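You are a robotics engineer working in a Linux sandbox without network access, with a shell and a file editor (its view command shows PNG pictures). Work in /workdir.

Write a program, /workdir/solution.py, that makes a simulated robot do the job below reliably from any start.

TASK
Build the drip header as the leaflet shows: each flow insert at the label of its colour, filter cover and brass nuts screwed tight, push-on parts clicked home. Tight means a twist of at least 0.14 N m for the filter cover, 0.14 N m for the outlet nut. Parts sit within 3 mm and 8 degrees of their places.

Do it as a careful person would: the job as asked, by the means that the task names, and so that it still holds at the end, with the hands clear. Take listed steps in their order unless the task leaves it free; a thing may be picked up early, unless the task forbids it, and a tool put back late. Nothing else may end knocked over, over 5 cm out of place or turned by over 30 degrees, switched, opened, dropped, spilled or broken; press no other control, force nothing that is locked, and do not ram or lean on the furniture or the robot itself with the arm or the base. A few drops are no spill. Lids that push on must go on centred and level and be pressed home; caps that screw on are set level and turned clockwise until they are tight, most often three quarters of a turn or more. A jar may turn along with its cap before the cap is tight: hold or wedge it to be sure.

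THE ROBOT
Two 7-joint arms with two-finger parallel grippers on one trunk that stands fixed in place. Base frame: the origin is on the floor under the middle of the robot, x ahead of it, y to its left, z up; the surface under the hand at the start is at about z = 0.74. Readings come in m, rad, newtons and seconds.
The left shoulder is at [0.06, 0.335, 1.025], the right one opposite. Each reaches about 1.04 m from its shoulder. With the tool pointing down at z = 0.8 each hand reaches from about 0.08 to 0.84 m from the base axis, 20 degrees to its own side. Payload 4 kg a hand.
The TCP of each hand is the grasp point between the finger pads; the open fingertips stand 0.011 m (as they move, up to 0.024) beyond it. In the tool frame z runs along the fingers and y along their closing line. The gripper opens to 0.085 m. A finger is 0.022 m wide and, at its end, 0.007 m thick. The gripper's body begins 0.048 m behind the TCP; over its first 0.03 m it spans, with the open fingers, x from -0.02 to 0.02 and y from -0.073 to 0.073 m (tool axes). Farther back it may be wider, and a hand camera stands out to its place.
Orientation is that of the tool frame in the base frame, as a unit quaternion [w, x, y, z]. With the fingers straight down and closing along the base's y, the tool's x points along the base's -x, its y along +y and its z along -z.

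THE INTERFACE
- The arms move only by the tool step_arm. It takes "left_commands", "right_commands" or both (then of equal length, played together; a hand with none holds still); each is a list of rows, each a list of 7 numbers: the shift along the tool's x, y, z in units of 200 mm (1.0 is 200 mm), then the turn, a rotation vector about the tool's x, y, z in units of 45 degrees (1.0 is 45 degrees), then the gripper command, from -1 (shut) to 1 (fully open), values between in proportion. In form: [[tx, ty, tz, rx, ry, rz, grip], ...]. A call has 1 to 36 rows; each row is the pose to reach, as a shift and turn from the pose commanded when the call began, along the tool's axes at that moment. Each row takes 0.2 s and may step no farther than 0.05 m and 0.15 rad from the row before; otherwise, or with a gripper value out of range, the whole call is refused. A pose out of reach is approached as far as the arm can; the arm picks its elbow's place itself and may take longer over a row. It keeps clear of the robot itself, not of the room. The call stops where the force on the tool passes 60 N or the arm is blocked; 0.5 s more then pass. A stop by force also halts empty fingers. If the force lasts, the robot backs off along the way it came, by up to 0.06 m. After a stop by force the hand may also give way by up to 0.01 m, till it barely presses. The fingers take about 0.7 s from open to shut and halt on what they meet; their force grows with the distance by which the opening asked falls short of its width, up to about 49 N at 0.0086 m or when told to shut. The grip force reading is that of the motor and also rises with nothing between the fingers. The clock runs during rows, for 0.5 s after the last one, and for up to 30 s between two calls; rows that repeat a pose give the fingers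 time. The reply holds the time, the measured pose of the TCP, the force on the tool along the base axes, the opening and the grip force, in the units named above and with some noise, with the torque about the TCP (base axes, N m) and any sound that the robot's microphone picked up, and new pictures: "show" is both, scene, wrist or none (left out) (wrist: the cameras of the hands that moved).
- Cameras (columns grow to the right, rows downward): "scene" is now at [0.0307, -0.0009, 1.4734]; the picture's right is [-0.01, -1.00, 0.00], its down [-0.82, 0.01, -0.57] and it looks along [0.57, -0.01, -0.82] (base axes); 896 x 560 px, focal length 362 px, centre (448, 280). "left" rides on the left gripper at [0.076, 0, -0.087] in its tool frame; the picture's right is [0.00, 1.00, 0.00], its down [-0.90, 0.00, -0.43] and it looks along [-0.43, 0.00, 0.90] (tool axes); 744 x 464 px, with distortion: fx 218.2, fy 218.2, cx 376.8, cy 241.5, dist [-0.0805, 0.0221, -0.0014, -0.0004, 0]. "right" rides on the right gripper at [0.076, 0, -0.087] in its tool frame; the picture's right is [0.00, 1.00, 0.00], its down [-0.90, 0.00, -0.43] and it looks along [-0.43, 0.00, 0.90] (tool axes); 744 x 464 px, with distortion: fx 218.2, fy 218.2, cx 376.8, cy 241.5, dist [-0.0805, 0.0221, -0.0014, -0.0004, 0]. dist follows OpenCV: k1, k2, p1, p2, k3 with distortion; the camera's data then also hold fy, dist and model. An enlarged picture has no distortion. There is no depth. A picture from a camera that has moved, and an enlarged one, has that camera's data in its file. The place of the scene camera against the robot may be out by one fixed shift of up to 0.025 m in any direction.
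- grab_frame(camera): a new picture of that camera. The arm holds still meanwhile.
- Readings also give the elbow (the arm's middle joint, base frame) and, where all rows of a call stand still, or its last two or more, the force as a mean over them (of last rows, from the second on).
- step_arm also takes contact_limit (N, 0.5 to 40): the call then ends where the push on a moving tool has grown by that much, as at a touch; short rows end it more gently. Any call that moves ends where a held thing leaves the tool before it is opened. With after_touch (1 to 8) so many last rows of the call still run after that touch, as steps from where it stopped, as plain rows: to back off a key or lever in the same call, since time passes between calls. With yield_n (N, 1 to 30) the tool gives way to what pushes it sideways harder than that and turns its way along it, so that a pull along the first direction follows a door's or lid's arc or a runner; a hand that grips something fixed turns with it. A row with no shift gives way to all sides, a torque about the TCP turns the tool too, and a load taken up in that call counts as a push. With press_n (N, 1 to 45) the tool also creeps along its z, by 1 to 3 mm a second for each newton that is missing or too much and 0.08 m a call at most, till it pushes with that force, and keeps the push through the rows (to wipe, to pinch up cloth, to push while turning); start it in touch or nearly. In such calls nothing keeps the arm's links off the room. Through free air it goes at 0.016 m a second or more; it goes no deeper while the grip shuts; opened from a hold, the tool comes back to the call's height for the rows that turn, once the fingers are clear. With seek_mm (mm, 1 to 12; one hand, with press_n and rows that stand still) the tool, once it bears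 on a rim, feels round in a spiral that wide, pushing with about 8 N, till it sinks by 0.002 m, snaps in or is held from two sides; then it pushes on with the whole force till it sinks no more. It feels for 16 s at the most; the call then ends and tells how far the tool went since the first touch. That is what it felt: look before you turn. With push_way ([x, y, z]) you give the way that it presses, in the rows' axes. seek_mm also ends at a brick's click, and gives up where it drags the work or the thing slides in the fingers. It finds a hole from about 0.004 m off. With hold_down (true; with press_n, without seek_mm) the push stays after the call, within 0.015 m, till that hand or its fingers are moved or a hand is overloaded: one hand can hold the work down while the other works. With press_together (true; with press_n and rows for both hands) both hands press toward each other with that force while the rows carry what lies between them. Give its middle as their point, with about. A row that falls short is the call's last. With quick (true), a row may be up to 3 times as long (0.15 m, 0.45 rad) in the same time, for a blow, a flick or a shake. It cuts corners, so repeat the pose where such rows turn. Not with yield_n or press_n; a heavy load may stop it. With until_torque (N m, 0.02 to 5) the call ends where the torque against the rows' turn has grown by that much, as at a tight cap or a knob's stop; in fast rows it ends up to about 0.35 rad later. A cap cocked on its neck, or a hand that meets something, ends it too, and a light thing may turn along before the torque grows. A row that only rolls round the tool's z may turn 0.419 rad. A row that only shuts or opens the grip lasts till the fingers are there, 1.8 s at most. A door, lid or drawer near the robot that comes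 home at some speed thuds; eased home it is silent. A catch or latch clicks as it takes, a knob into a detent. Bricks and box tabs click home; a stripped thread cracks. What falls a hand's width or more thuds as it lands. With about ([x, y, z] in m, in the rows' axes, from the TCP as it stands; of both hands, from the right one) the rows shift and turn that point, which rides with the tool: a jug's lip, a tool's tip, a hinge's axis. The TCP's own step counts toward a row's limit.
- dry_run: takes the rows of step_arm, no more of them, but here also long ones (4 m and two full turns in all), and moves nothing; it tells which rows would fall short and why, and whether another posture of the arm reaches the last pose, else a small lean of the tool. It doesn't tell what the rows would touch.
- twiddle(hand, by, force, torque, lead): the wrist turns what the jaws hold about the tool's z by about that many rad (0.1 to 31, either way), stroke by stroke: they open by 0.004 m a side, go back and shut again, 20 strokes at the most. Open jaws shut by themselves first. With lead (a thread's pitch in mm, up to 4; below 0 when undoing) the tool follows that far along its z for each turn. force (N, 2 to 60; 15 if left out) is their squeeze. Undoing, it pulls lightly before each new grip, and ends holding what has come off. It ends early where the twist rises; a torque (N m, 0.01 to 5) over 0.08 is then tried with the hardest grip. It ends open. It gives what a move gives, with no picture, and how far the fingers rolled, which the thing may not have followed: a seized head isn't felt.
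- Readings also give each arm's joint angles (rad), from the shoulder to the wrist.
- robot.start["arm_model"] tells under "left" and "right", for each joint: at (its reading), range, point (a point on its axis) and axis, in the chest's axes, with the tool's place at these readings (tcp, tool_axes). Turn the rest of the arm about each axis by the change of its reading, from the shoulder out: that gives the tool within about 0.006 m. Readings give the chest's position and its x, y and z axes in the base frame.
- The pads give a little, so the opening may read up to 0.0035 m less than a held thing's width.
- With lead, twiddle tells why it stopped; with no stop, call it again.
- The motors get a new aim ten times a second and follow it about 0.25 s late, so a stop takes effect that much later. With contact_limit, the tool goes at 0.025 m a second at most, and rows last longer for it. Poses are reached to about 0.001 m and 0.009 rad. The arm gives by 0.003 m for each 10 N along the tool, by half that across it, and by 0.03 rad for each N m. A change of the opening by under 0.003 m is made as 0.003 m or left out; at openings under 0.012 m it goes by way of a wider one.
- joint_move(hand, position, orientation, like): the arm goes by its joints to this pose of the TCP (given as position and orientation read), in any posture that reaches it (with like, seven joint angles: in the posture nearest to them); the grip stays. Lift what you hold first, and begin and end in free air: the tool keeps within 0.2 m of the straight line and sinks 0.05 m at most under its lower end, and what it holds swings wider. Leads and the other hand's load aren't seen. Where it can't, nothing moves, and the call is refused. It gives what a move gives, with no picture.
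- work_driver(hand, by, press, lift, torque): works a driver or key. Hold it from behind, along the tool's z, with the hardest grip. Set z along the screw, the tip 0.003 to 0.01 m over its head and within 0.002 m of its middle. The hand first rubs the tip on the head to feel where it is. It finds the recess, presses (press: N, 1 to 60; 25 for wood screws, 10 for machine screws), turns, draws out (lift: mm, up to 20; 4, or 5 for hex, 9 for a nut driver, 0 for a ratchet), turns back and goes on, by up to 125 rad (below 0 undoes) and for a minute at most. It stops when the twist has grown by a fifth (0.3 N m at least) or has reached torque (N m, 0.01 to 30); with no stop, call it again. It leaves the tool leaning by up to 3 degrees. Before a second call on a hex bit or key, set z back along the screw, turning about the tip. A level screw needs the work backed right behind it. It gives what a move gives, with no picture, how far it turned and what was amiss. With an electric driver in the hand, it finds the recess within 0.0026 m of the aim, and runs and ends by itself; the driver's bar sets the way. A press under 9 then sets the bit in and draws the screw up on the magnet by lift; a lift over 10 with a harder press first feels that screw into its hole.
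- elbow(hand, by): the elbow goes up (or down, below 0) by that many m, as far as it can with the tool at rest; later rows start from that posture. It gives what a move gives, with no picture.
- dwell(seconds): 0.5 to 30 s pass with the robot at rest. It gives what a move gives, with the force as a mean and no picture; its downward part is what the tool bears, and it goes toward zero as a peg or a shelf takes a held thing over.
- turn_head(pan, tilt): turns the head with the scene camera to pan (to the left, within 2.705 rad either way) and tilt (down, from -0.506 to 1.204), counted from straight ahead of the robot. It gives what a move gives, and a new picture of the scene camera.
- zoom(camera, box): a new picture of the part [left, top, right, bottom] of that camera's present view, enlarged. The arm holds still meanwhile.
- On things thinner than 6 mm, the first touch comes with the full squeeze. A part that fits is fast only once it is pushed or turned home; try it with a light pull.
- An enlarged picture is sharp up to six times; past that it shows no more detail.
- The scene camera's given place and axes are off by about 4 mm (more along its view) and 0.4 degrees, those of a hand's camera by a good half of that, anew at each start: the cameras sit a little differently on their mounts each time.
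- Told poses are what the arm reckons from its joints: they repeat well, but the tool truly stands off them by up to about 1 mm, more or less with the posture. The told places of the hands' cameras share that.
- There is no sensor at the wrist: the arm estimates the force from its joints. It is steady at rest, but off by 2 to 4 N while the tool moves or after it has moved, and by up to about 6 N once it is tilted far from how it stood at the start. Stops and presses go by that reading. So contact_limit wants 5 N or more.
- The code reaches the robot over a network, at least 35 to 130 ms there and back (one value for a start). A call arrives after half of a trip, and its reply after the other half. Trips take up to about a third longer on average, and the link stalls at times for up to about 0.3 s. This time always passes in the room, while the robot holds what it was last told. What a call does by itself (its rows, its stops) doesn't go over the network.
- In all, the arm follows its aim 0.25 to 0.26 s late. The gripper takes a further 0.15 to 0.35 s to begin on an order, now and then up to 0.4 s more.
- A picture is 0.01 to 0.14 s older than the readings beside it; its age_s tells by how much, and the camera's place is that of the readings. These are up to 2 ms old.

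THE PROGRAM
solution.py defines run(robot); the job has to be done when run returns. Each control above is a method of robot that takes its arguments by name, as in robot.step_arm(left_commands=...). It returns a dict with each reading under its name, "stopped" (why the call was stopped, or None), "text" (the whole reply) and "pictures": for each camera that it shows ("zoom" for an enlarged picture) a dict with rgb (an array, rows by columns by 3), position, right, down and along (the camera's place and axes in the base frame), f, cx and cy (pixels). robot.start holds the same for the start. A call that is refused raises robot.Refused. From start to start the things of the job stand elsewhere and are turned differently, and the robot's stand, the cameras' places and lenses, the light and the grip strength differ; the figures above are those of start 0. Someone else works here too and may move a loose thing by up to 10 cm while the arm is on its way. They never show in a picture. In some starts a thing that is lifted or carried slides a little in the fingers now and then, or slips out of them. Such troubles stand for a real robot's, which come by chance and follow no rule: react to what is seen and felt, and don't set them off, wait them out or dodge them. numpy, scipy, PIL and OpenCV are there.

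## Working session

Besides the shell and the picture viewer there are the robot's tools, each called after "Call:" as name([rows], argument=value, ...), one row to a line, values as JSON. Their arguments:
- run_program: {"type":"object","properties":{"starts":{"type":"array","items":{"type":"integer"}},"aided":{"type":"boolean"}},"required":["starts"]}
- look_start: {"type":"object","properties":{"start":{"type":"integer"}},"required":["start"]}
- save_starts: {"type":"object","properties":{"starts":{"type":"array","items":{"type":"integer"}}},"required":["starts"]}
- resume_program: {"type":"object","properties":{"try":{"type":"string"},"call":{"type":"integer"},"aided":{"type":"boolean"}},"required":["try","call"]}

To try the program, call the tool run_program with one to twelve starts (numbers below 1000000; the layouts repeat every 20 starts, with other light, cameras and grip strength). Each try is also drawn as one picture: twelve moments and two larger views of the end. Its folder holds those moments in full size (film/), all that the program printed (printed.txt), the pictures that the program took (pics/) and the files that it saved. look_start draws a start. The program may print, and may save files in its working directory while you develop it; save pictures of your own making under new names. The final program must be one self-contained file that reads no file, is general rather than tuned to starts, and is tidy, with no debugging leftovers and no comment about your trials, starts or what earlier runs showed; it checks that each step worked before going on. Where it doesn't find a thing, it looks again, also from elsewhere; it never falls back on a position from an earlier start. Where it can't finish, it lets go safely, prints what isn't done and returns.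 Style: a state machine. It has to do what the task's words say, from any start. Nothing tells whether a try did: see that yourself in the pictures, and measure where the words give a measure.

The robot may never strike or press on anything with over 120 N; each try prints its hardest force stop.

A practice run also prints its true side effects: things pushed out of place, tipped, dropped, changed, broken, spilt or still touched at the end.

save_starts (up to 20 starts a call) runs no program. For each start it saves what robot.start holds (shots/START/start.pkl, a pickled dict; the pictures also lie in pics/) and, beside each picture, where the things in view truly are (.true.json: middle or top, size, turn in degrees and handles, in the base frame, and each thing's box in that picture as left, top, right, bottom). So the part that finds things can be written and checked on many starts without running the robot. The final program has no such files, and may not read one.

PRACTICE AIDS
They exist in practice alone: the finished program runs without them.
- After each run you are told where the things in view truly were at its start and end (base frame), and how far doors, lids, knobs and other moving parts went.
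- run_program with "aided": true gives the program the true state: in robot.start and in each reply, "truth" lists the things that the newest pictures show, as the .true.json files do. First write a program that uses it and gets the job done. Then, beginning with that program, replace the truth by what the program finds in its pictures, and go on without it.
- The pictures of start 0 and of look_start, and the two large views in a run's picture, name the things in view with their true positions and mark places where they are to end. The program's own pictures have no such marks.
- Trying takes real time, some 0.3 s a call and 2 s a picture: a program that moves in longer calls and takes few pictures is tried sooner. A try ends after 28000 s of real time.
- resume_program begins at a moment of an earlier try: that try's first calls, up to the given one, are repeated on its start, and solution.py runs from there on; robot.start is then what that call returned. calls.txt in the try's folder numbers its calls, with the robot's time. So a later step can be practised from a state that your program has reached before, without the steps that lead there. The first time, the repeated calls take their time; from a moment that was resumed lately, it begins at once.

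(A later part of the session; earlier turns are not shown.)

```bash
cd /workdir && cat src/i_job.py
```

```text
# ---------------------------------------------------------------- the job

TRIES_PER_SEAT, STEPS_PER_SEAT = 8, 160
TIGHT_TWIST = 0.6       # well above the twist that is asked for, since the reading is rough


class State(Enum):
    SET_UP = auto()
    SURVEY = auto()
    SEARCH = auto()
    PLAN = auto()
    LOOK = auto()
    GRASP = auto()
    BRING = auto()
    SET_DOWN = auto()
    INSERT = auto()
    SCREW = auto()
    RELEASE = auto()
    PRESS = auto()
    INSPECT = auto()
    RECOVER = auto()
    REVIEW = auto()
    FINISH = auto()


class Job:
    """Builds the header. Each state is the method of its name, which gives the next state."""

    def __init__(self, robot):
        self.link = Link(robot)
        self.arms = [Arm(self.link, name) for name in HANDS]
        self.world, self.scene = World(), Camera()
        self.thing = None           # the part that is being worked on
        self.carry = None           # how it is to be carried
        self.holding = False
        self.view = None            # the close look that a hand has just taken
        self.looks = 0              # close looks since the last grasp
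        self.popped = False         # something was heard to come off
        self.tries, self.steps = Counter(), Counter()

    def run(self):
        state = State.SET_UP
        while state:
            self.steps[self.seat] += 1
            if self.steps[self.seat] > STEPS_PER_SEAT and state is State.PLAN:
                state = State.FINISH
            try:
                state = getattr(self, state.name.lower())()
            except Trouble as trouble:
                print(f"{state.name}: {trouble}")
                self.tries[self.seat] += 1
                state = State.RECOVER
            self.listen()

    @property
    def seat(self):
        return self.world.seat

    def listen(self):
        """Notes from the sounds whether the part whose turn it is has clicked home."""
        while self.link.sounds:
            sound = self.link.sounds.pop(0)
            self.popped |= sound == "pop"
            if self.seat:
                self.seat.clicked = sound != "pop"

    # ------------------------------------------------------------ getting about

    def terrain(self):
        return Terrain(self.world.solids())

    def travel(self, arm, goal, tolerance=2.0 * MM):
        """Takes the hand, with what it holds, to the goal; the other one gets out of the way first."""
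        for other in self.arms:
            if other is not arm:
                self.park(other)
        points = hand_points(max(arm.width, arm.grip), 0.0)
        if self.holding:
            points = np.vstack([points, self.carry.held.to_base(self.thing.kind.shape.skin)])
        arm.travel(goal, self.terrain(), points, tolerance)

    def park(self, arm):
        if not arm.parked:
            arm.travel(arm.rest_pose, self.terrain(), hand_points(arm.width), 0.02)
            arm.parked = True

    def viewpoints(self, arm, point, distance):
        """Poses that suit the arm, are clear of everything and show the point."""
        poses = [arm.viewpoint(point, distance, spin, tilt)
                 for spin in range(45, 316, 15) for tilt in range(-30, 51, 10)]
        rooms = self.terrain().room(poses, hand_points(max(arm.width, arm.grip), 0.0), 15)
        return [pose for pose, room in zip(poses, rooms) if room > 0.015 and arm.most_strain([pose]) < 0.97]

    def look_from_best(self, arms, point, distance, merit, breadth=0.2):
        """Looks at the point from the pose whose camera place has the most merit, less the way there."""
        choices = [(merit((pose @ arm.lens).p) - askew(pose.axes, arm.pose.axes) / 900.0 - 0.2 * arm.parked,
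                    arm, pose) for arm in arms for pose in self.viewpoints(arm, point, distance)]
        if not choices:
            raise Trouble("there is no place to look from")
        _, arm, pose = max(choices, key=lambda choice: choice[0])
        self.travel(arm, pose)
        return arm.look(point, breadth)

    def scene_view(self):
        """The table in four enlarged pictures of the scene camera."""
        picture = self.link.robot.start["pictures"]["scene"]
        rows, columns = picture["rgb"].shape[:2]
        width = min(8 * round(0.094 * picture["f"]), columns // 16 * 8)
        height = width * rows // columns
        return View.of(joined([self.link.zoom("scene", columns // 2 - across_by, rows // 2 - up_by, width)
                               for across_by in (width, 0) for up_by in (height, 0)]), self.scene)

    # ------------------------------------------------------------ getting to know the table

    def set_up(self):
        world = self.world
        for arm in self.arms:
            arm.unwind()
        self.link.call("turn_head", pan=0.0, tilt=1.0 + 0.06 * (self.tries[None] % 3))
        view = self.scene_view()
        seen = world.find_header(view)
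        world.header = seen.raised(TABLE_Z - seen.p[2])
        self.scene.mount = self.scene.mount.shifted((world.header.p - seen.p) @ view.told.axes)
        world.find_surroundings(view)
        for arm in self.arms:
            found = self.calibrate(arm)
            if arm is self.arms[0]:
                found_level = found.raised(TABLE_Z - found.p[2])
                self.scene.mount = self.scene.mount.shifted((found_level.p - world.header.p) @ view.told.axes)
                world.header = found_level
            arm.offset = arm.offset + found.p - world.header.p
            arm.aim = arm.pose
        fit(world.body(), world.header, freedom(), [view], span=4.0 * MM, spacing=3.0 * MM,
            mount=freedom(0.01 * np.eye(3), 0.007 * np.eye(3)))
        world.find_surroundings(view)
        world.read_labels(view)
        return State.SURVEY

    def calibrate(self, arm):
        """Finds the header and the camera's error on its mount together, from views all round."""
        views, header = [], self.world.header
        for spin, tilt in ((180, 30), (120, 10), (60, 0), (55, -25), (240, 10), (300, 0), (305, -25)):
            choices = [(point, arm.viewpoint(point, 0.2, spin, tilt + more)) for back in (0.0, 0.04, 0.08)
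                       for more in (0, 10) for point in [header.to_base(np.array([-back, 0.05 * arm.side, 0.012]))]]
            for point, pose in choices:
                if arm.most_strain([pose]) < 1.0 and pose.p[2] > TABLE_Z + 0.11:
                    self.travel(arm, pose)
                    views.append(arm.look(point, 0.38))
                    break
        if len(views) < 3:
            raise Trouble(f"the {arm.name} hand cannot get a view of the header")
        frame = self.world.find_header(views[0], header)
        frame = frame.raised(TABLE_Z - frame.p[2])
        for span in MM * np.array([8.0, 2.0]):
            frame, found = fit(self.world.body(), frame, freedom(np.diag([0.01, 0.01, 0.003]), [0.03 * UP]), views,
                               span=span, spacing=3.0 * MM, mount=freedom(0.003 * np.eye(3), 0.005 * np.eye(3)))
        if found < 0.55:
            raise Trouble(f"the {arm.name} hand's views of the header do not agree")
        return frame

    def survey(self):
        for arm in self.arms:
            self.park(arm)
        self.view = None
        self.world.update(self.scene_view(), afresh=True)
        return State.PLAN

    def search(self):
        """Looks for a missing part with the hands' cameras, on and round the header first."""
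        places = [(50, 150), (50, 0), (50, -130), (170, 160), (170, -60), (0, 330), (0, -250),
                  *((x, y) for x in (-130, -280) for y in (0, 200, -200, 400))]
        for x, y in places:
            point = (self.world.header @ spot(x, y, 20)).p
            if any(self.viewpoints(arm, point, 0.28) for arm in self.arms):
                self.world.update(self.look_from_best(self.arms, point, 0.28,
                                                      lambda eye: 3.0 * unit(eye - point)[2], 0.4))
            if self.world.loose(self.seat.kind):
                return State.PLAN
        raise Trouble(f"the {self.seat.kind.name} was not found")

    # ------------------------------------------------------------ taking a part

    def plan(self):
        """Chooses the part, the hand and the next move for the seat whose turn it is."""
        seat = self.seat
        if not seat:
            return State.REVIEW
        things = self.world.loose(seat.kind)
        if not things:
            return State.SEARCH
        seated = [thing for thing in things if self.world.seated(thing, seat)]
        if seated and seat.kind.joint != SCREW and not self.start_over():
            self.thing = seated[0]
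            return State.PRESS if seat.kind.joint == CLICK else State.INSPECT
        planner, things = Planner(self.world, self.arms), seated or things
        self.carry = planner.carry_for(seat, things)
        if not self.carry and self.looks < len(things):
            self.thing = things[self.looks]
            return State.LOOK
        self.carry = self.carry or planner.carry_aside(seat, things)
        if not self.carry:
            raise Trouble(f"there is no way to take the {seat.kind.name}")
        self.thing, arm = self.carry.thing, self.carry.arm
        seen = self.view and self.thing.seen_in is self.view and self.view.camera is arm.camera
        near = askew(arm.pose.axes, self.carry.take.axes) < 40.0
        if seen and (self.thing.sure and near or self.looks > 3):
            return State.GRASP
        if self.looks > 7:
            raise Trouble(f"the {self.thing.kind.name} could not be made out")
        return State.LOOK

    def start_over(self):
        """Whether a part that stands on its seat has failed so often that it is taken off again."""
        return self.tries[self.seat] % 3 == 2

    def look(self):
        """Takes a close look at the part, from where the hand is about to come down on it."""
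        world, thing, carry = self.world, self.thing, self.carry
        arms = [carry.arm] if carry else self.arms
        self.looks += 1
        for arm in arms:
            arm.grip = min(thing.kind.width + 0.025, FULL_OPENING)
        pose = None
        if carry and (thing.sure or self.looks == 1) and self.looks % 3:
            pose = carry.take.shifted(0.035 * (UP - carry.take.z))
            room = self.terrain().room([pose], hand_points(carry.arm.grip, 0.0), 15)[0]
            pose = pose.raised(max(0.015 - room, 0.0))
        if pose and carry.arm.most_strain([pose]) < 1.1:
            self.travel(carry.arm, pose)
            self.view = carry.arm.look(thing.middle, 0.19)
        else:
            end = thing.frame.z * (1.0 if self.looks % 2 else -1.0)

            def merit(eye):
                toward = unit(eye - thing.middle)
                return (min(toward[2], 0.7) + 0.3 * toward @ end - 2.0 * abs(abs(toward @ end) - 0.75)
                        - 2.0 * world.hidden(thing, eye))

            self.view = self.look_from_best(arms, thing.middle, 0.18, merit)
        count = len(world.things)
        evidence = world.update(self.view)
        strange = evidence.strange(thing.middle, 0.06) > 100.0 * MM * MM and self.looks == 1
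        return State.SURVEY if strange or len(world.things) < count else State.PLAN

    def grasp(self):
        carry, arm, kind = self.carry, self.carry.arm, self.thing.kind
        closing = carry.take.axes[:, 1]
        back = unit(UP - closing[2] * closing)
        self.view, self.looks = None, 0
        arm.grip = kind.width + 2.0 * FINGER_GAP
        above = carry.take.shifted(0.022 * back)
        height = max(arm.pose.p[2] - above.p[2], 0.0)
        if askew(arm.pose.axes, above.axes) < 40.0 and self.terrain().room(
                between(arm.pose, above.raised(height), 0.01), hand_points(kind.width), 4).min() > 0.005:
            arm.go(above, [above.raised(height)])
        else:
            self.travel(arm, above, 0.3 * MM)
        if arm.feel(carry.take, 8.0) and norm(arm.pose.p - carry.take.p) > 1.5 * MM:
            raise Trouble(f"the fingers met something beside the {kind.name}")
        arm.go(carry.take)
        arm.set_grip(0.0)
        self.check_grip()
        self.holding = True
        self.world.things.remove(self.thing)
        if self.world.seated(self.thing, self.seat) and kind.joint == SCREW and not self.start_over():
            return State.SCREW
        arm.follow(between(arm.aim, carry.take.shifted(0.024 * back), 0.012))
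        self.check_grip()
        return State.BRING

    def check_grip(self):
        if not -5.0 * MM < self.carry.arm.width - self.thing.kind.width < 3.0 * MM:
            raise Trouble(f"the {self.thing.kind.name} is not in the fingers as it should be")

    def bring(self):
        carry = self.carry
        self.travel(carry.arm, carry.put.raised((self.world.entry(carry.seat) if carry.seat else 0.012) + 0.008))
        self.check_grip()
        return State.INSERT if carry.seat else State.SET_DOWN

    def look_at_held(self, point):
        """Looks at the held part and at the point under it, and notes how the part sits in the fingers."""
        carry, arm, thing = self.carry, self.carry.arm, self.thing
        thing.frame = arm.pose @ carry.held
        view, others = arm.look((thing.middle + point) / 2.0, 0.21), self.world.solids()
        closing, up = arm.pose.axes[:, 1], thing.frame.z
        sideways = freedom([2.0 * MM * np.cross(closing, up), 0.5 * MM * closing], [0.05 * closing])
        fits = []
        for span, twists in ((4.0 * MM, sideways), (9.0 * MM, np.vstack([sideways, freedom([5.0 * MM * up])]))):
            seen = replace(thing)
            fits.append((trace_thing(seen, [view], others, span, twists), seen))
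        slid = abs((fits[1][1].middle - thing.middle) @ up) > 3.3 * MM and fits[1][0] > fits[0][0] + 0.03
        found, seen = fits[bool(slid)]
        self.note('held', view, thing, seen, found, slid, fits)
        if found < 0.25:
            raise Trouble(f"the {thing.kind.name} has moved in the fingers")
        thing.frame, carry.held = seen.frame, arm.pose.inverse @ seen.frame
        return view

    def set_down(self):
        carry = self.carry
        goal = carry.put @ carry.held
        self.look_at_held(goal.to_base(self.thing.kind.middle))
        self.lower_and_let_go(aligned(carry.put, carry.held, goal), 0.01)
        return State.PLAN

    def lower_and_let_go(self, put, height):
        """Sets the held part down by feel, from this height."""
        arm, thing = self.carry.arm, self.thing
        arm.go(put.raised(height))
        if not arm.feel(put.raised(-0.016)):
            raise Trouble(f"the {thing.kind.name} did not touch the mat")
        frame = arm.pose @ self.carry.held
        middle = frame.to_base(thing.kind.middle)
        self.note('down', (underside(thing.kind, frame) - TABLE_Z) / MM)
        lean = min(thing.kind.leans, key=lambda lean: abs(lean - angle(frame.z, UP)))
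        thing.frame = resting(thing.kind, middle, bearing(frame.z), lean, TABLE_Z)
        self.let_go()

    def let_go(self):
        """Opens the fingers and lifts them off the part."""
        arm = self.carry.arm
        arm.set_grip(min(max(arm.width, self.thing.kind.width) + 2.0 * FINGER_GAP, FULL_OPENING))
        if self.holding:
            self.world.things.append(self.thing)
        self.holding = False
        arm.follow([*between(arm.aim, arm.aim.raised(0.02), 0.012), *[arm.aim.raised(0.04)] * 2])
        arm.aim = arm.pose

    # ------------------------------------------------------------ fitting a part

    def find_seat(self, view, others):
        """The seat's place as this view shows the header round it."""
        world = self.world
        header, found = fit(world.body(), world.header, freedom(MM * np.diag([2.0, 2.0, 0.3])), [view],
                            [*others, *solids_of(world.things)], near=(world.place(self.seat).p, 0.07))
        self.note('seat', (header.p - world.header.p) / MM, found)
        if found < 0.3:
            raise Trouble("the header is not where it was")
        return header @ self.seat.foot

    def height_over_seat(self):
        """How far the held part is above its place."""
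        return (self.carry.arm.pose @ self.carry.held).p[2] - self.world.place(self.seat).p[2]

    def insert(self):
        """Lines the part up with its seat by eye, and lowers it by feel."""
        carry, arm, kind = self.carry, self.carry.arm, self.seat.kind
        for entry in sorted({self.world.entry(self.seat), SOCKET_DEPTH}, reverse=True):
            arm.go(carry.put.raised(entry + 0.008))
            view = self.look_at_held(self.world.place(self.seat).p)
            carry.put = aligned(carry.put, carry.held, self.find_seat(view, self.thing.solids))
        arm.go(carry.put.raised(SOCKET_DEPTH + 0.004), tolerance=0.15 * MM)
        touched = arm.feel(carry.put.raised(-0.012), 7.0)
        self.note('touch', touched, self.height_over_seat() / MM)
        entered = (9.0 if kind.joint == SCREW else 5.0) * MM
        if self.height_over_seat() > entered:
            arm.press_down(10.0, seek_mm=4)
            self.note('seek', self.height_over_seat() / MM, self.link.last['text'].split('first touch:')[-1][:28])
            arm.ease_off()
        self.check_grip()
        if self.height_over_seat() > entered:
            raise Trouble(f"the {kind.name} did not go into its socket")
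        return State.SCREW if kind.joint == SCREW else State.RELEASE

    def screw(self):
        """Turns the part about its own axis, stroke by stroke, until the twist stops it again and again."""
        carry, arm = self.carry, self.carry.arm
        start, height = arm.pose, max(self.height_over_seat(), 0.0)
        centre, total, stops = (start @ carry.held).p, 0.0, 0

        def poses(first, last, sunk, lead):
            return [start.turned(-math.radians(a) * UP, centre).raised(-sunk - lead * a / 360.0)
                    for a in np.linspace(first, last, int(abs(last - first) / ROW_TURN) + 2)[1:]]

        while True:
            done, stopped, sunk = 0.0, None, min(THREAD_PITCH * total / 360.0, height)
            while not stopped and done < carry.stroke - 5.0:
                stopped = arm.send(poses(done, min(done + 150.0, carry.stroke), sunk + MM, THREAD_PITCH),
                                   until_torque=TIGHT_TWIST)["stopped"]
                done += wrap(bearing(start.axes[:, 1]) - bearing(arm.pose.axes[:, 1]) - done)
                self.note('stroke', total, done, stopped and stopped[:20], arm.reading('torque'), arm.reading('force'), self.height_over_seat() / MM)
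            total += done
            stops = 0 if not stopped else stops + 1 if done < 30.0 else 1
            if stops >= (2 if total > 350.0 * THREAD_TURNS else 4) or total > 360.0 * (THREAD_TURNS + 1.0):
                break
            arm.set_grip(self.thing.kind.width + 2.0 * FINGER_GAP)
            back = poses(done, 0.0, min(THREAD_PITCH * total / 360.0, height), 0.0)
            arm.go(back[-1], back[:-1], 1.3 * MM)
            arm.set_grip(0.0)
            self.check_grip()
        if stopped:
            arm.follow(poses(done, done + 12.0, sunk, 0.0))
            arm.aim = arm.pose
        if self.height_over_seat() > 3.0 * MM and height > 3.0 * MM:
            raise Trouble(f"the {self.seat.kind.name} did not run down its thread")
        return State.RELEASE

    def release(self):
        self.thing.frame = self.world.place(self.seat)
        self.let_go()
        return State.PRESS if self.seat.kind.joint == CLICK else State.INSPECT

    def press(self):
        """Presses the part home from above with the shut fingers."""
        seat, terrain = self.seat, self.terrain()
        top = self.world.place(seat).p + seat.kind.height * UP
        choices = []
        for arm, yaw, tilt in itertools.product(self.arms, SPINS, (0, 10, 20, 30, 40, -10, -20)):
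            axes = tool_pose(top, yaw, tilt).axes
            pose = Frame(top - axes @ [-np.sign(tilt) * PAD_HALF_WIDTH, 0.0, fingertip(0.0)], axes)
            if (arm.most_strain([pose, pose.raised(0.04)]) < 1.0
                    and terrain.room([pose.raised(0.004)], hand_points(0.0, 0.0), 6)[0] > 0.0):
                choices.append((abs(tilt) + askew(axes, arm.pose.axes) / 20.0 + 25.0 * arm.parked, arm, pose))
        if not choices:
            raise Trouble(f"there is no way to press the {seat.kind.name}")
        _, arm, pose = min(choices, key=lambda choice: choice[0])
        arm.grip = 0.0
        self.travel(arm, pose.raised(0.025))
        arm.set_grip(0.0)
        arm.go(pose.raised(0.012))
        if not arm.feel(pose.raised(-0.012), 7.0) or arm.pose.p[2] < pose.p[2] - 0.004:
            raise Trouble(f"the {seat.kind.name} is not on its seat")
        self.note('top', (arm.pose.p - pose.p) / MM, angle(pose.z, -UP))
        for force in (25.0, 36.0, 45.0):
            arm.press_down(force)
            self.note('press', force, (arm.pose.p - pose.p) / MM, self.link.sounds)
            if self.link.sounds:
                break
        arm.ease_off()
        arm.follow([pose.raised(0.015), pose.raised(0.04)])
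        arm.aim = arm.pose
        self.listen()
        if not seat.clicked:
            raise Trouble(f"the {seat.kind.name} did not click")
        return State.INSPECT

    def inspect(self):
        """Checks in a picture, and if need be in a second one, that the part stands at its place."""
        world, seat, thing = self.world, self.seat, self.thing
        for arm in self.arms:
            arm.grip = arm.grip if arm.parked else max(arm.grip, 0.03)
        for slope in (28.0, 45.0):
            def merit(eye):
                return min(angle(unit(eye - thing.middle), UP), slope) / 30.0 - world.hidden(thing, eye)

            view = self.look_from_best(self.arms, thing.middle, 0.17, merit)
            place = self.find_seat(view, [])
            seen = Thing(seat.kind, place)
            found = trace_thing(seen, [view], world.solids(without=thing), 7.0 * MM, freedom([5.0 * MM * UP]))
            self.note('inspect', view, seen, place, found)
            if found > 0.28 and abs(seen.frame.p[2] - place.p[2]) < 2.5 * MM:
                world.things.remove(thing)
                seat.done = True
                return State.PLAN
        raise Trouble(f"the {seat.kind.name} is not at its place")

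    # ------------------------------------------------------------ troubles and the end

    def recover(self):
        """Gets the hands empty and clear."""
        self.view, self.looks = None, 0
        try:
            self.empty_hand()
            for arm in self.arms:
                arm.aim = arm.aim if arm.parked else arm.pose
                self.park(arm)
        except Trouble as trouble:
            print(f"RECOVER: {trouble}")
            self.holding = False
            for arm in self.arms:
                self.back_out(arm)
        if self.tries[self.seat] >= TRIES_PER_SEAT:
            return State.FINISH
        return State.SURVEY if self.world.seats else State.SET_UP

    def empty_hand(self):
        """Leaves a held part on its seat if it is there, or else takes it back to where it was."""
        if not self.carry or self.carry.arm.parked:
            return
        carry, arm, thing = self.carry, self.carry.arm, self.thing
        arm.aim = arm.pose
        if self.holding:
            arm.set_grip(arm.grip)
            self.holding = arm.width > 4.0 * MM
        if self.holding:
            thing.frame = arm.pose @ carry.held
        if not self.holding or self.world.seated(thing, self.seat):
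            self.let_go()
        else:
            self.travel(arm, carry.take.raised(0.035))
            self.lower_and_let_go(carry.take, 0.03)

    def back_out(self, arm):
        """Opens the hand, lifts it as far as it goes and takes it to rest by the joints."""
        for step in (lambda: arm.set_grip(min(arm.width + 0.01, FULL_OPENING)),
                     lambda: arm.follow([arm.pose.raised(0.05)]),
                     lambda: arm.follow([arm.pose.shifted(np.array([-0.05, 0.0, 0.08]))]), arm.unwind):
            try:
                arm.aim = arm.pose
                step()
            except Trouble as trouble:
                print(f"RECOVER: {trouble}")

    def review(self):
        """Looks over the finished header and takes up again any seat that is in doubt."""
        world = self.world
        for arm in self.arms:
            self.park(arm)
        if self.steps[State.REVIEW]:
            return State.FINISH
        self.steps[State.REVIEW] += 1
        view = self.scene_view().coarse(world.header.p, 1.0 * MM)
        doubted = []
        for seat in world.seats:
            if seat.kind.joint != DROP:
                seat.done = False
                share = Evidence(view, world.fixed()).support([Solid(seat.kind.shape, world.place(seat))])[1]
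                seat.done = True
                self.note('review', seat.kind.name, share)
                if share < 0.1 or (self.popped and seat.kind.joint == CLICK):
                    doubted.append(seat)
        for seat in doubted:
            seat.done = False
            world.things.append(Thing(seat.kind, world.place(seat)))
        return State.PLAN

    def finish(self):
        try:
            for arm in self.arms:
                self.park(arm)
        except Trouble as trouble:
            print(f"FINISH: {trouble}")
        left = [f"{seat.kind.name} ({seat.kind.joint})" for seat in self.world.seats if not seat.done]
        print("The drip header is built." if self.world.seats and not left
              else f"Not done: {', '.join(left) or 'the header was not found'}.")

    def note(self, *what):
        pass


def aligned(tool, held, goal):
    """The tool pose nearest to this one that puts the held part at the goal."""
    part = tool @ held
    return tool.turned(np.cross(part.z, goal.z), part.p).shifted(goal.p - part.p)


def run(robot):
    Job(robot).run()
```

```bash
cd /workdir && cat src/a_geom.py src/b_solids.py src/c_things.py
```

```text
import copy
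import itertools
import math
import re
from collections import Counter
from dataclasses import dataclass, field, replace
from enum import Enum, auto
from functools import cached_property, lru_cache

import cv2
import numpy as np
from scipy.spatial.transform import Rotation

MM = 0.001
TABLE_Z = 0.74
UP = np.array([0.0, 0.0, 1.0])
HANDS = ("left", "right")


class Trouble(Exception):
    """A step did not go as planned."""


# ---------------------------------------------------------------- geometry

def norm(v):
    return np.linalg.norm(v, axis=-1)


def unit(v):
    return v / np.maximum(norm(v), 1e-12)[..., None]


def dot(a, b):
    return np.sum(a * b, axis=-1)


def angle(a, b):
    """The angle between unit vectors, in degrees."""
    return np.degrees(np.arccos(np.clip(dot(a, b), -1.0, 1.0)))


def heading(degrees):
    """The level unit vector that points this many degrees left of straight ahead."""
    a = np.radians(degrees)
    return np.stack([np.cos(a), np.sin(a), np.zeros_like(a)], axis=-1)


def leaning(yaw, lean):
    """The unit vector that leans from upright toward this heading."""
    return math.sin(math.radians(lean)) * heading(yaw) + math.cos(math.radians(lean)) * UP


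def bearing(v):
    return np.degrees(np.arctan2(v[..., 1], v[..., 0]))


def wrap(degrees):
    return (degrees + 180.0) % 360.0 - 180.0


def turn(rotation_vector):
    return Rotation.from_rotvec(rotation_vector).as_matrix()


def across(axis):
    """Two unit vectors square to the axis and to each other."""
    first = unit(np.cross(UP if abs(axis[2]) < 0.9 else [0.0, 1.0, 0.0], axis))
    return first, np.cross(axis, first)


def circle(count):
    """Unit vectors evenly round the z axis."""
    return heading(np.arange(count) * 360.0 / count)


def box_points(low, high, spacing):
    """Points on the faces of a box."""
    ticks = [np.linspace(a, b, int(np.ceil((b - a) / spacing)) + 1) for a, b in zip(low, high)]
    grid = np.stack(np.meshgrid(*ticks), axis=-1).reshape(-1, 3)
    return grid[np.any(np.isclose(grid, low) | np.isclose(grid, high), axis=1)]


def within(corners, points):
    """How far the points lie inside a level convex polygon."""
    inward = unit(np.cross(UP, np.roll(corners, -1, axis=0) - corners))
    inward *= np.sign(dot(inward, corners.mean(axis=0) - corners))[:, None]
    return np.min(points @ inward.T - dot(corners, inward), axis=-1)


@dataclass(frozen=True, eq=False)
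class Frame:
    """A place p and three axes (columns)."""
    p: np.ndarray
    axes: np.ndarray = field(default_factory=lambda: np.eye(3))

    @staticmethod
    def along(p, axis):
        """A frame whose z is this axis."""
        return Frame(np.asarray(p, float), np.column_stack([*across(axis), axis]))

    @staticmethod
    def level(p, yaw):
        return Frame(np.asarray(p, float), turn(math.radians(yaw) * UP))

    @property
    def z(self):
        return self.axes[:, 2]

    def to_base(self, points):
        return self.p + points @ self.axes.T

    def to_local(self, points):
        return (points - self.p) @ self.axes

    def __matmul__(self, other):
        return Frame(self.to_base(other.p), self.axes @ other.axes)

    @property
    def inverse(self):
        return Frame(-self.p @ self.axes, self.axes.T)

    def shifted(self, by):
        return Frame(self.p + by, self.axes)

    def raised(self, by):
        return self.shifted(by * UP)

    def turned(self, rotation_vector, about):
        rotation = turn(rotation_vector)
        return Frame(about + rotation @ (self.p - about), rotation @ self.axes)


# ---------------------------------------------------------------- solids

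class Lathe:
    """A solid of revolution round its z axis.

    The outline runs from the foot to the top as (height, radius, colour up to the next point), in mm.
    """

    def __init__(self, *outline):
        self.s, self.r = MM * np.array([point[:2] for point in outline], float).T
        self.colours = np.array([point[2] for point in outline[:-1]])
        self.low, self.high, self.radius = self.s.min(), self.s.max(), self.r.max()
        self.corners = box_points((-self.radius, -self.radius, self.low),
                                  (self.radius, self.radius, self.high), 1.0)

    def cast(self, origin, rays):
        """How far each ray runs before it meets the solid, and the face that it meets."""
        depth, face = np.full(len(rays), np.inf), np.zeros(len(rays), int)
        a, b, c = dot(rays[:, :2], rays[:, :2]), rays[:, :2] @ origin[:2], origin[:2] @ origin[:2]
        rise = rays[:, 2] + 1e-12
        for k, (s0, s1, r0, r1) in enumerate(zip(self.s, self.s[1:], self.r, self.r[1:])):
            if s0 == s1:
                t = (s0 - origin[2]) / rise
                square = (a * t + 2.0 * b) * t + c
                hit = (square - r0 * r0) * (square - r1 * r1) <= 0.0
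            else:
                slope = (r1 - r0) / (s1 - s0)
                start = r0 + slope * (origin[2] - s0)
                qa, qb = a - (slope * rise) ** 2 + 1e-12, b - slope * start * rise
                root = qb * qb - qa * (c - start * start)
                t = (-qb - np.sign(s1 - s0) * np.sqrt(np.maximum(root, 0.0))) / qa
                s = origin[2] + t * rise
                hit = (root > 0.0) & ((s - s0) * (s - s1) <= 0.0)
            hit &= (t > 0.0) & (t < depth)
            depth[hit], face[hit] = t[hit], k
        return depth, face

    def edges(self, origin, spacing):
        """Points on the rims and on the outline as seen from origin, with their tangents."""
        points, tangents = [], []
        for s, r in zip(self.s, self.r):
            spokes = circle(int(2.0 * np.pi * r / spacing) + 8 * (r > 0.0))
            points.append(r * spokes + s * UP)
            tangents.append(np.cross(UP, spokes))
        for s0, s1, r0, r1 in zip(self.s, self.s[1:], self.r, self.r[1:]):
            if s1 - s0 < spacing:
                continue
            cosine = (r0 + (r1 - r0) / (s1 - s0) * (origin[2] - s0)) / (norm(origin[:2]) + 1e-9)
            share = shares(s1 - s0, spacing)
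            for side in (-1.0, 1.0) if abs(cosine) < 0.95 else ():
                spoke = heading(bearing(origin) + side * math.degrees(math.acos(cosine)))
                run = (r1 - r0) * spoke + (s1 - s0) * UP
                points.append(r0 * spoke + s0 * UP + share * run)
                tangents.append(np.tile(unit(run), (len(share), 1)))
        return np.vstack(points), np.vstack(tangents)

    @cached_property
    def drums(self):
        """Cylinders (foot, top, radius) that together enclose the solid."""
        walls = [(s0, s1, max(r0, r1))
                 for s0, s1, r0, r1 in zip(self.s, self.s[1:], self.r, self.r[1:]) if s1 > s0]
        drums = [list(walls[0])]
        for s0, s1, r in walls[1:]:
            if abs(r - drums[-1][2]) < 1.0 * MM:
                drums[-1][1:] = max(s1, drums[-1][1]), max(r, drums[-1][2])
            else:
                drums.append([s0, s1, r])
        return drums

    def gap(self, points):
        """The distance of each point from the solid; below zero inside it."""
        radius = np.hypot(points[:, 0], points[:, 1])
        return np.min([outside(np.column_stack([radius - r, np.abs(points[:, 2] - (s0 + s1) / 2.0)
                                                - (s1 - s0) / 2.0]))
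                       for s0, s1, r in self.drums], axis=0)

    @cached_property
    def skin(self):
        """Points all over the outside."""
        return np.vstack([r * circle(20) + s * UP for s0, s1, r in self.drums
                          for s in np.linspace(s0, s1, int((s1 - s0) / 0.008) + 2)])


class Block:
    """A box between two corners, in mm."""

    def __init__(self, low, high, colour):
        self.low, self.high = MM * np.array(low, float), MM * np.array(high, float)
        self.colours = np.full(3, colour)
        self.corners = np.array(list(itertools.product(*zip(self.low, self.high))))

    def cast(self, origin, rays):
        first, second = (self.low - origin) / (rays + 1e-12), (self.high - origin) / (rays + 1e-12)
        entries = np.minimum(first, second)
        entry, leave = entries.max(axis=1), np.maximum(first, second).min(axis=1)
        return np.where((entry < leave) & (entry > 0.0), entry, np.inf), entries.argmax(axis=1)

    def edges(self, origin, spacing):
        points, tangents = [], []
        for a, b in itertools.combinations(self.corners, 2):
            if np.count_nonzero(b - a) == 1 and norm(b - a) > 3.0 * spacing:
                points.append(a + shares(norm(b - a), 2.0 * spacing) * (b - a))
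                tangents.append(np.tile(unit(b - a), (len(points[-1]), 1)))
        return np.vstack(points), np.vstack(tangents)

    def gap(self, points):
        return outside(np.maximum(self.low - points, points - self.high))


def shares(length, spacing):
    count = int(length / spacing)
    return (np.arange(count)[:, None] + 0.5) / count


def outside(excess):
    return norm(np.maximum(excess, 0.0)) + np.minimum(excess.max(axis=1), 0.0)


@dataclass(frozen=True, eq=False)
class Solid:
    """A shape at its place. Only exact ones are traced in pictures."""
    shape: object
    frame: Frame
    exact: bool = True

    def carried(self, frame):
        return Solid(self.shape, frame @ self.frame, self.exact)

    @cached_property
    def corners(self):
        return self.frame.to_base(self.shape.corners)

    @cached_property
    def ball(self):
        middle = self.corners.mean(axis=0)
        return middle, norm(self.corners[0] - middle)

    def cast(self, origin, rays):
        return self.shape.cast(self.frame.to_local(origin), rays @ self.frame.axes)


def cast(solids, origin, rays):
    """For each ray: how far it runs, the solid (-1: none) and face that it meets, and the colour."""
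    depth = np.full(len(rays), np.inf)
    which, face, colour = np.full((3, len(rays)), -1)
    for k, solid in enumerate(solids):
        toward, radius = solid.ball[0] - origin, solid.ball[1]
        near = np.flatnonzero((rays @ toward) ** 2 > toward @ toward - radius * radius)
        if len(near):
            run, met = solid.cast(origin, rays[near])
            first = run < depth[near]
            near, met = near[first], met[first]
            depth[near], which[near], face[near] = run[first], k, met
            colour[near] = solid.shape.colours[met]
    return depth, which, face, colour


def clearance(points, solids, most=0.02):
    """The least distance between the points and the solids, counted up to `most`."""
    low, high = points.min(axis=0) - most, points.max(axis=0) + most
    for solid in solids:
        own_low, own_high = solid.corners.min(axis=0), solid.corners.max(axis=0)
        if np.all(own_low < high) and np.all(own_high > low):
            near = points[np.all((points > own_low - most) & (points < own_high + most), axis=1)]
            if len(near):
                most = min(most, solid.shape.gap(solid.frame.to_local(near)).min())
                if most < 0.0:
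                    break
    return most


# ---------------------------------------------------------------- the things of the job

(MAT, WOOD, DARK, HOLE, DEEP, WHITE, GLASS, GREY, STEEL, BRASS, RED, PURPLE,
 BLUE, YELLOW, GREEN, ORANGE) = range(16)
LABEL_COLOURS = {"blue": BLUE, "yellow": YELLOW, "green": GREEN, "orange": ORANGE}
DROP, CLICK, SCREW = "drop in", "click home", "screw tight"


@dataclass(frozen=True, eq=False)
class Kind:
    """A kind of loose thing."""
    name: str
    shape: object
    colour: int                 # the colour by which it is noticed
    joint: str = None
    hold: tuple = None          # the stretch of its height, in mm, that the pads may take
    leans: tuple = (0, 90, 180)  # how far its axis leans in the ways it can rest, the likeliest first
    rough: float = 0.25 * MM    # how far its true outline strays from the shape
    even: bool = False          # its outline is the same end for end
    mark: tuple = None          # a dark middle on one end: is it the top, radii in and beside it (mm)
    holes: tuple = ()           # where a rack has holes, in mm along it

    @cached_property
    def solids(self):
        mouth = Lathe((0, 6.8, DEEP), (0.1, 6.8, DEEP), (0.1, 0))
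        return [Solid(self.shape, spot(0, 0))] + [Solid(mouth, spot(x, 0, self.height / MM), False)
                                                  for x in self.holes]

    @property
    def height(self):
        return self.shape.corners[:, 2].max()

    @property
    def middle(self):
        return self.height / 2.0 * UP

    @property
    def width(self):
        return 2.0 * self.shape.radius


SCREEN = Kind("filter screen", Lathe(
    (0, 0, RED), (0, 10.5, RED), (0.7, 10.8, RED), (16, 10.8, GREY), (50, 10.8, RED),
    (65.3, 10.8, RED), (66, 10.5, RED), (66, 0)), RED, DROP, (20, 66), (0, 90), even=True)
CARTRIDGE = Kind("pressure cartridge", Lathe(
    (0, 0, WHITE), (0, 8.7, WHITE), (0.4, 8.9, WHITE), (4.8, 8.9, DARK), (6.1, 8.9, WHITE),
    (29.4, 8.9, DARK), (30.7, 8.9, WHITE), (35.6, 8.9, WHITE), (36, 8.7, WHITE), (36, 0)),
    WHITE, DROP, (0, 36), (0, 90), even=True)
CAP = Kind("cartridge cap", Lathe(
    (38, 0, DEEP), (38, 14.8, DEEP), (0, 14.8, PURPLE), (0, 17.7, PURPLE), (40.5, 17.7, PURPLE),
    (42, 16.7, PURPLE), (42, 0)), PURPLE, CLICK, (0, 41), (90, 0, 180), rough=0.4 * MM, even=True,
    mark=(False, 8.0, 16.2))
COVER = Kind("filter cover", Lathe(
    (69, 0, GLASS), (69, 21, GLASS), (0, 21, GLASS), (0, 24.9, DARK), (15.7, 24.9, DARK),
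    (15.7, 24.4, GLASS), (72.2, 24.4, GLASS), (72.2, 0)),
    GLASS, SCREW, (16, 72), (90, 0, 180), rough=0.5 * MM)
VENT = Kind("air vent", Lathe(
    (0, 0, WHITE), (0, 5.6, WHITE), (0.8, 6.4, WHITE), (15, 6.4, WHITE), (15, 11, WHITE),
    (37, 11, DARK), (37, 12.9, DARK), (43, 12.9, DARK), (44.9, 11.4, DARK), (44.9, 0)),
    WHITE, CLICK, (37, 44), (85, 0, 180))
GAUGE = Kind("pressure gauge", Lathe(
    (0, 0, BRASS), (0, 5, BRASS), (14, 5, BRASS), (14, 9, BRASS), (24, 9, STEEL), (24, 20.8, STEEL),
    (40, 20.8, GREY), (41.2, 19.9, WHITE), (41.2, 0)), WHITE, CLICK, (24, 40), (0, 56, 90, 180))
WHEEL = Kind("handwheel", Lathe(
    (12, 0, HOLE), (12, 4.4, HOLE), (0, 4.4, RED), (0, 13.2, RED), (12.4, 13.2, RED), (17, 11.6, RED),
    (17, 0)), RED, CLICK, (0, 15), rough=0.9 * MM, even=True, mark=(False, 2.0, 8.0))
NUT = Kind("brass nut", Lathe(
    (35, 0, DEEP), (35, 12, DEEP), (0, 12, BRASS), (0, 14.2, BRASS), (36.4, 14.2, BRASS),
    (38, 13.1, BRASS), (38, 4.1, BRASS), (50, 4.1, BRASS), (56, 2.9, BRASS), (56, 0)),
    BRASS, SCREW, (0, 37), (90, 0), rough=0.4 * MM)
INSERTS = {colour: Kind(f"{name} flow insert", Lathe(
    (0, 0, colour), (0, 6.1, colour), (0.5, 6.3, colour), (31.5, 6.3, colour), (32, 6.1, colour),
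    (32, 1.5, DARK), (32, 0)), colour, DROP, (0, 32), even=True, mark=(True, 0.5, 4.0))
    for name, colour in LABEL_COLOURS.items()}
RACKS = (Kind("long rack", Block((-89.5, -20, 0), (89.5, 20, 19.7), WOOD), WOOD, leans=(),
              holes=(-66, -22, 22, 66)),
         Kind("short rack", Block((-55, -25, 0), (55, 25, 21.8), WOOD), WOOD, leans=(), holes=(-32, 32)))
HOLE_DEPTH, SOCKET_DEPTH = 14.0 * MM, 13.0 * MM
THREAD_PITCH, THREAD_TURNS = 2.0 * MM, 3.0
BOARD_TOP = 12.0

# The header, in mm: from the middle of its row of outlets, x runs to the back and y to the left.
OUTLETS_Y = (90, 30, -30, -90)
STEMS_X, MAIN_X = 52, 98
FILTER_Y, CARTRIDGE_Y, GAUGE_Y, VENT_Y = 185, 125, 0, -120
BOARD = Block((-43.7, -149.3, 0), (132, 239.3, BOARD_TOP), WOOD)


def spot(x, y, z=0.0):
    return Frame(MM * np.array([x, y, z], float))


def label_block(colour):
    return Block((-41, -25, BOARD_TOP), (-21, 25, BOARD_TOP + 0.1), colour)


@lru_cache
def header_solids(labels=()):
    """The bare header on its board, with the labels of these colours."""
    def socket(radius, shoulder, neck, top, bore, colour=DARK, inside=HOLE):
        body = [(shoulder, radius, colour), (shoulder, neck, colour)] if neck < radius else []
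        return Lathe((BOARD_TOP, radius, colour), *body, (top, neck, colour), (top, bore, inside),
                     (top - 13, bore, inside), (top - 13, 0))

    outlet, branch = socket(14.4, 43.8, 10.5, 57.1, 7), Lathe((5, 9.7, DARK), (MAIN_X, 9.7))
    valve = Lathe((BOARD_TOP, 13, DARK), (47.8, 13, DARK), (47.8, 4, BRASS), (58.9, 4, BRASS),
                  (59.9, 3, BRASS), (59.9, 0))
    main = Lathe((-140, 0, DARK), (-140, 13.6, DARK), (215, 13.6, BRASS), (215, 16.7, BRASS),
                 (236.3, 16.7, BRASS), (236.3, 0))
    solids = [Solid(BOARD, spot(0, 0)),
              Solid(Block((-12, 120, BOARD_TOP), (24, 220, BOARD_TOP + 0.1), WHITE), spot(0, 0)),
              Solid(main, Frame.along(spot(MAIN_X, 0, 30).p, heading(90.0))),
              Solid(socket(24.9, 51.9, 19, 64.9, 11.4), spot(MAIN_X, FILTER_Y)),
              Solid(socket(17.9, 49.8, 13.5, 63.1, 9.4), spot(MAIN_X, CARTRIDGE_Y)),
              Solid(socket(10.9, 0, 10.9, 63.2, 5.4, BRASS, DEEP), spot(MAIN_X, GAUGE_Y)),
              Solid(socket(11.9, 0, 11.9, 63.2, 6.9), spot(MAIN_X, VENT_Y))]
    for y in OUTLETS_Y:
        solids += [Solid(outlet, spot(0, y)), Solid(valve, spot(STEMS_X, y)),
                   Solid(branch, Frame.along(spot(0, y, 28.2).p, heading(0.0)))]
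    solids += [Solid(Block((-17, -4.5, BOARD_TOP), (17, 4.5, 48), GREY), spot(MAIN_X, y), False)
               for y in (155, 60, -60)]
    return solids + [Solid(label_block(colour), spot(0, y)) for y, colour in zip(OUTLETS_Y, labels)]


@dataclass(eq=False)
class Seat:
    """Where a part belongs: the place of its foot on the header."""
    kind: Kind
    foot: Frame
    done: bool = False
    clicked: bool = False


def leaflet_steps(labels):
    """The seats in the leaflet's order, given the labels' colours from the left."""
    return [Seat(SCREEN, spot(MAIN_X, FILTER_Y, 52)), Seat(CARTRIDGE, spot(MAIN_X, CARTRIDGE_Y, 50)),
            Seat(CAP, spot(MAIN_X, CARTRIDGE_Y, 50)), Seat(COVER, spot(MAIN_X, FILTER_Y, 52)),
            Seat(VENT, spot(MAIN_X, VENT_Y, 49)), Seat(GAUGE, spot(MAIN_X, GAUGE_Y, 49)),
            *(Seat(WHEEL, spot(STEMS_X, y, 47.8)) for y in OUTLETS_Y),
            *(Seat(INSERTS[colour], spot(0, y, 44)) for y, colour in zip(OUTLETS_Y, labels)),
            *(Seat(NUT, spot(0, y, 44)) for y in OUTLETS_Y)]


@dataclass(eq=False)
class Thing:
    """A loose thing where it was last seen."""
    kind: Kind
    frame: Frame
    sure: bool = True           # no other way of lying would have looked the same
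    seen_in: object = None      # the view that it was found in

    @property
    def solid(self):
        return Solid(self.kind.shape, self.frame)

    @property
    def solids(self):
        return [solid.carried(self.frame) for solid in self.kind.solids]

    @property
    def middle(self):
        return self.frame.to_base(self.kind.middle)

    @property
    def lean(self):
        return angle(self.frame.z, UP)

    def turn_over(self):
        self.frame = self.frame.turned(np.pi * self.frame.axes[:, 0], self.middle)


def resting(kind, xy, yaw, lean, floor):
    """The frame of a thing that rests on this floor with its middle over xy."""
    frame = Frame.along(np.zeros(3), leaning(yaw, lean)) if lean else Frame.level(np.zeros(3), yaw)
    foot = np.array([*xy[:2], 0.0]) - frame.to_base(kind.middle) * [1.0, 1.0, 0.0]
    return frame.shifted(foot).raised(floor - underside(kind, frame))


def underside(kind, frame):
    """The height of the thing's lowest point."""
    if not kind.leans:
        return frame.p[2]
    return frame.p[2] + np.min(kind.shape.s * frame.z[2] - kind.shape.r * norm(frame.z[:2]))
```

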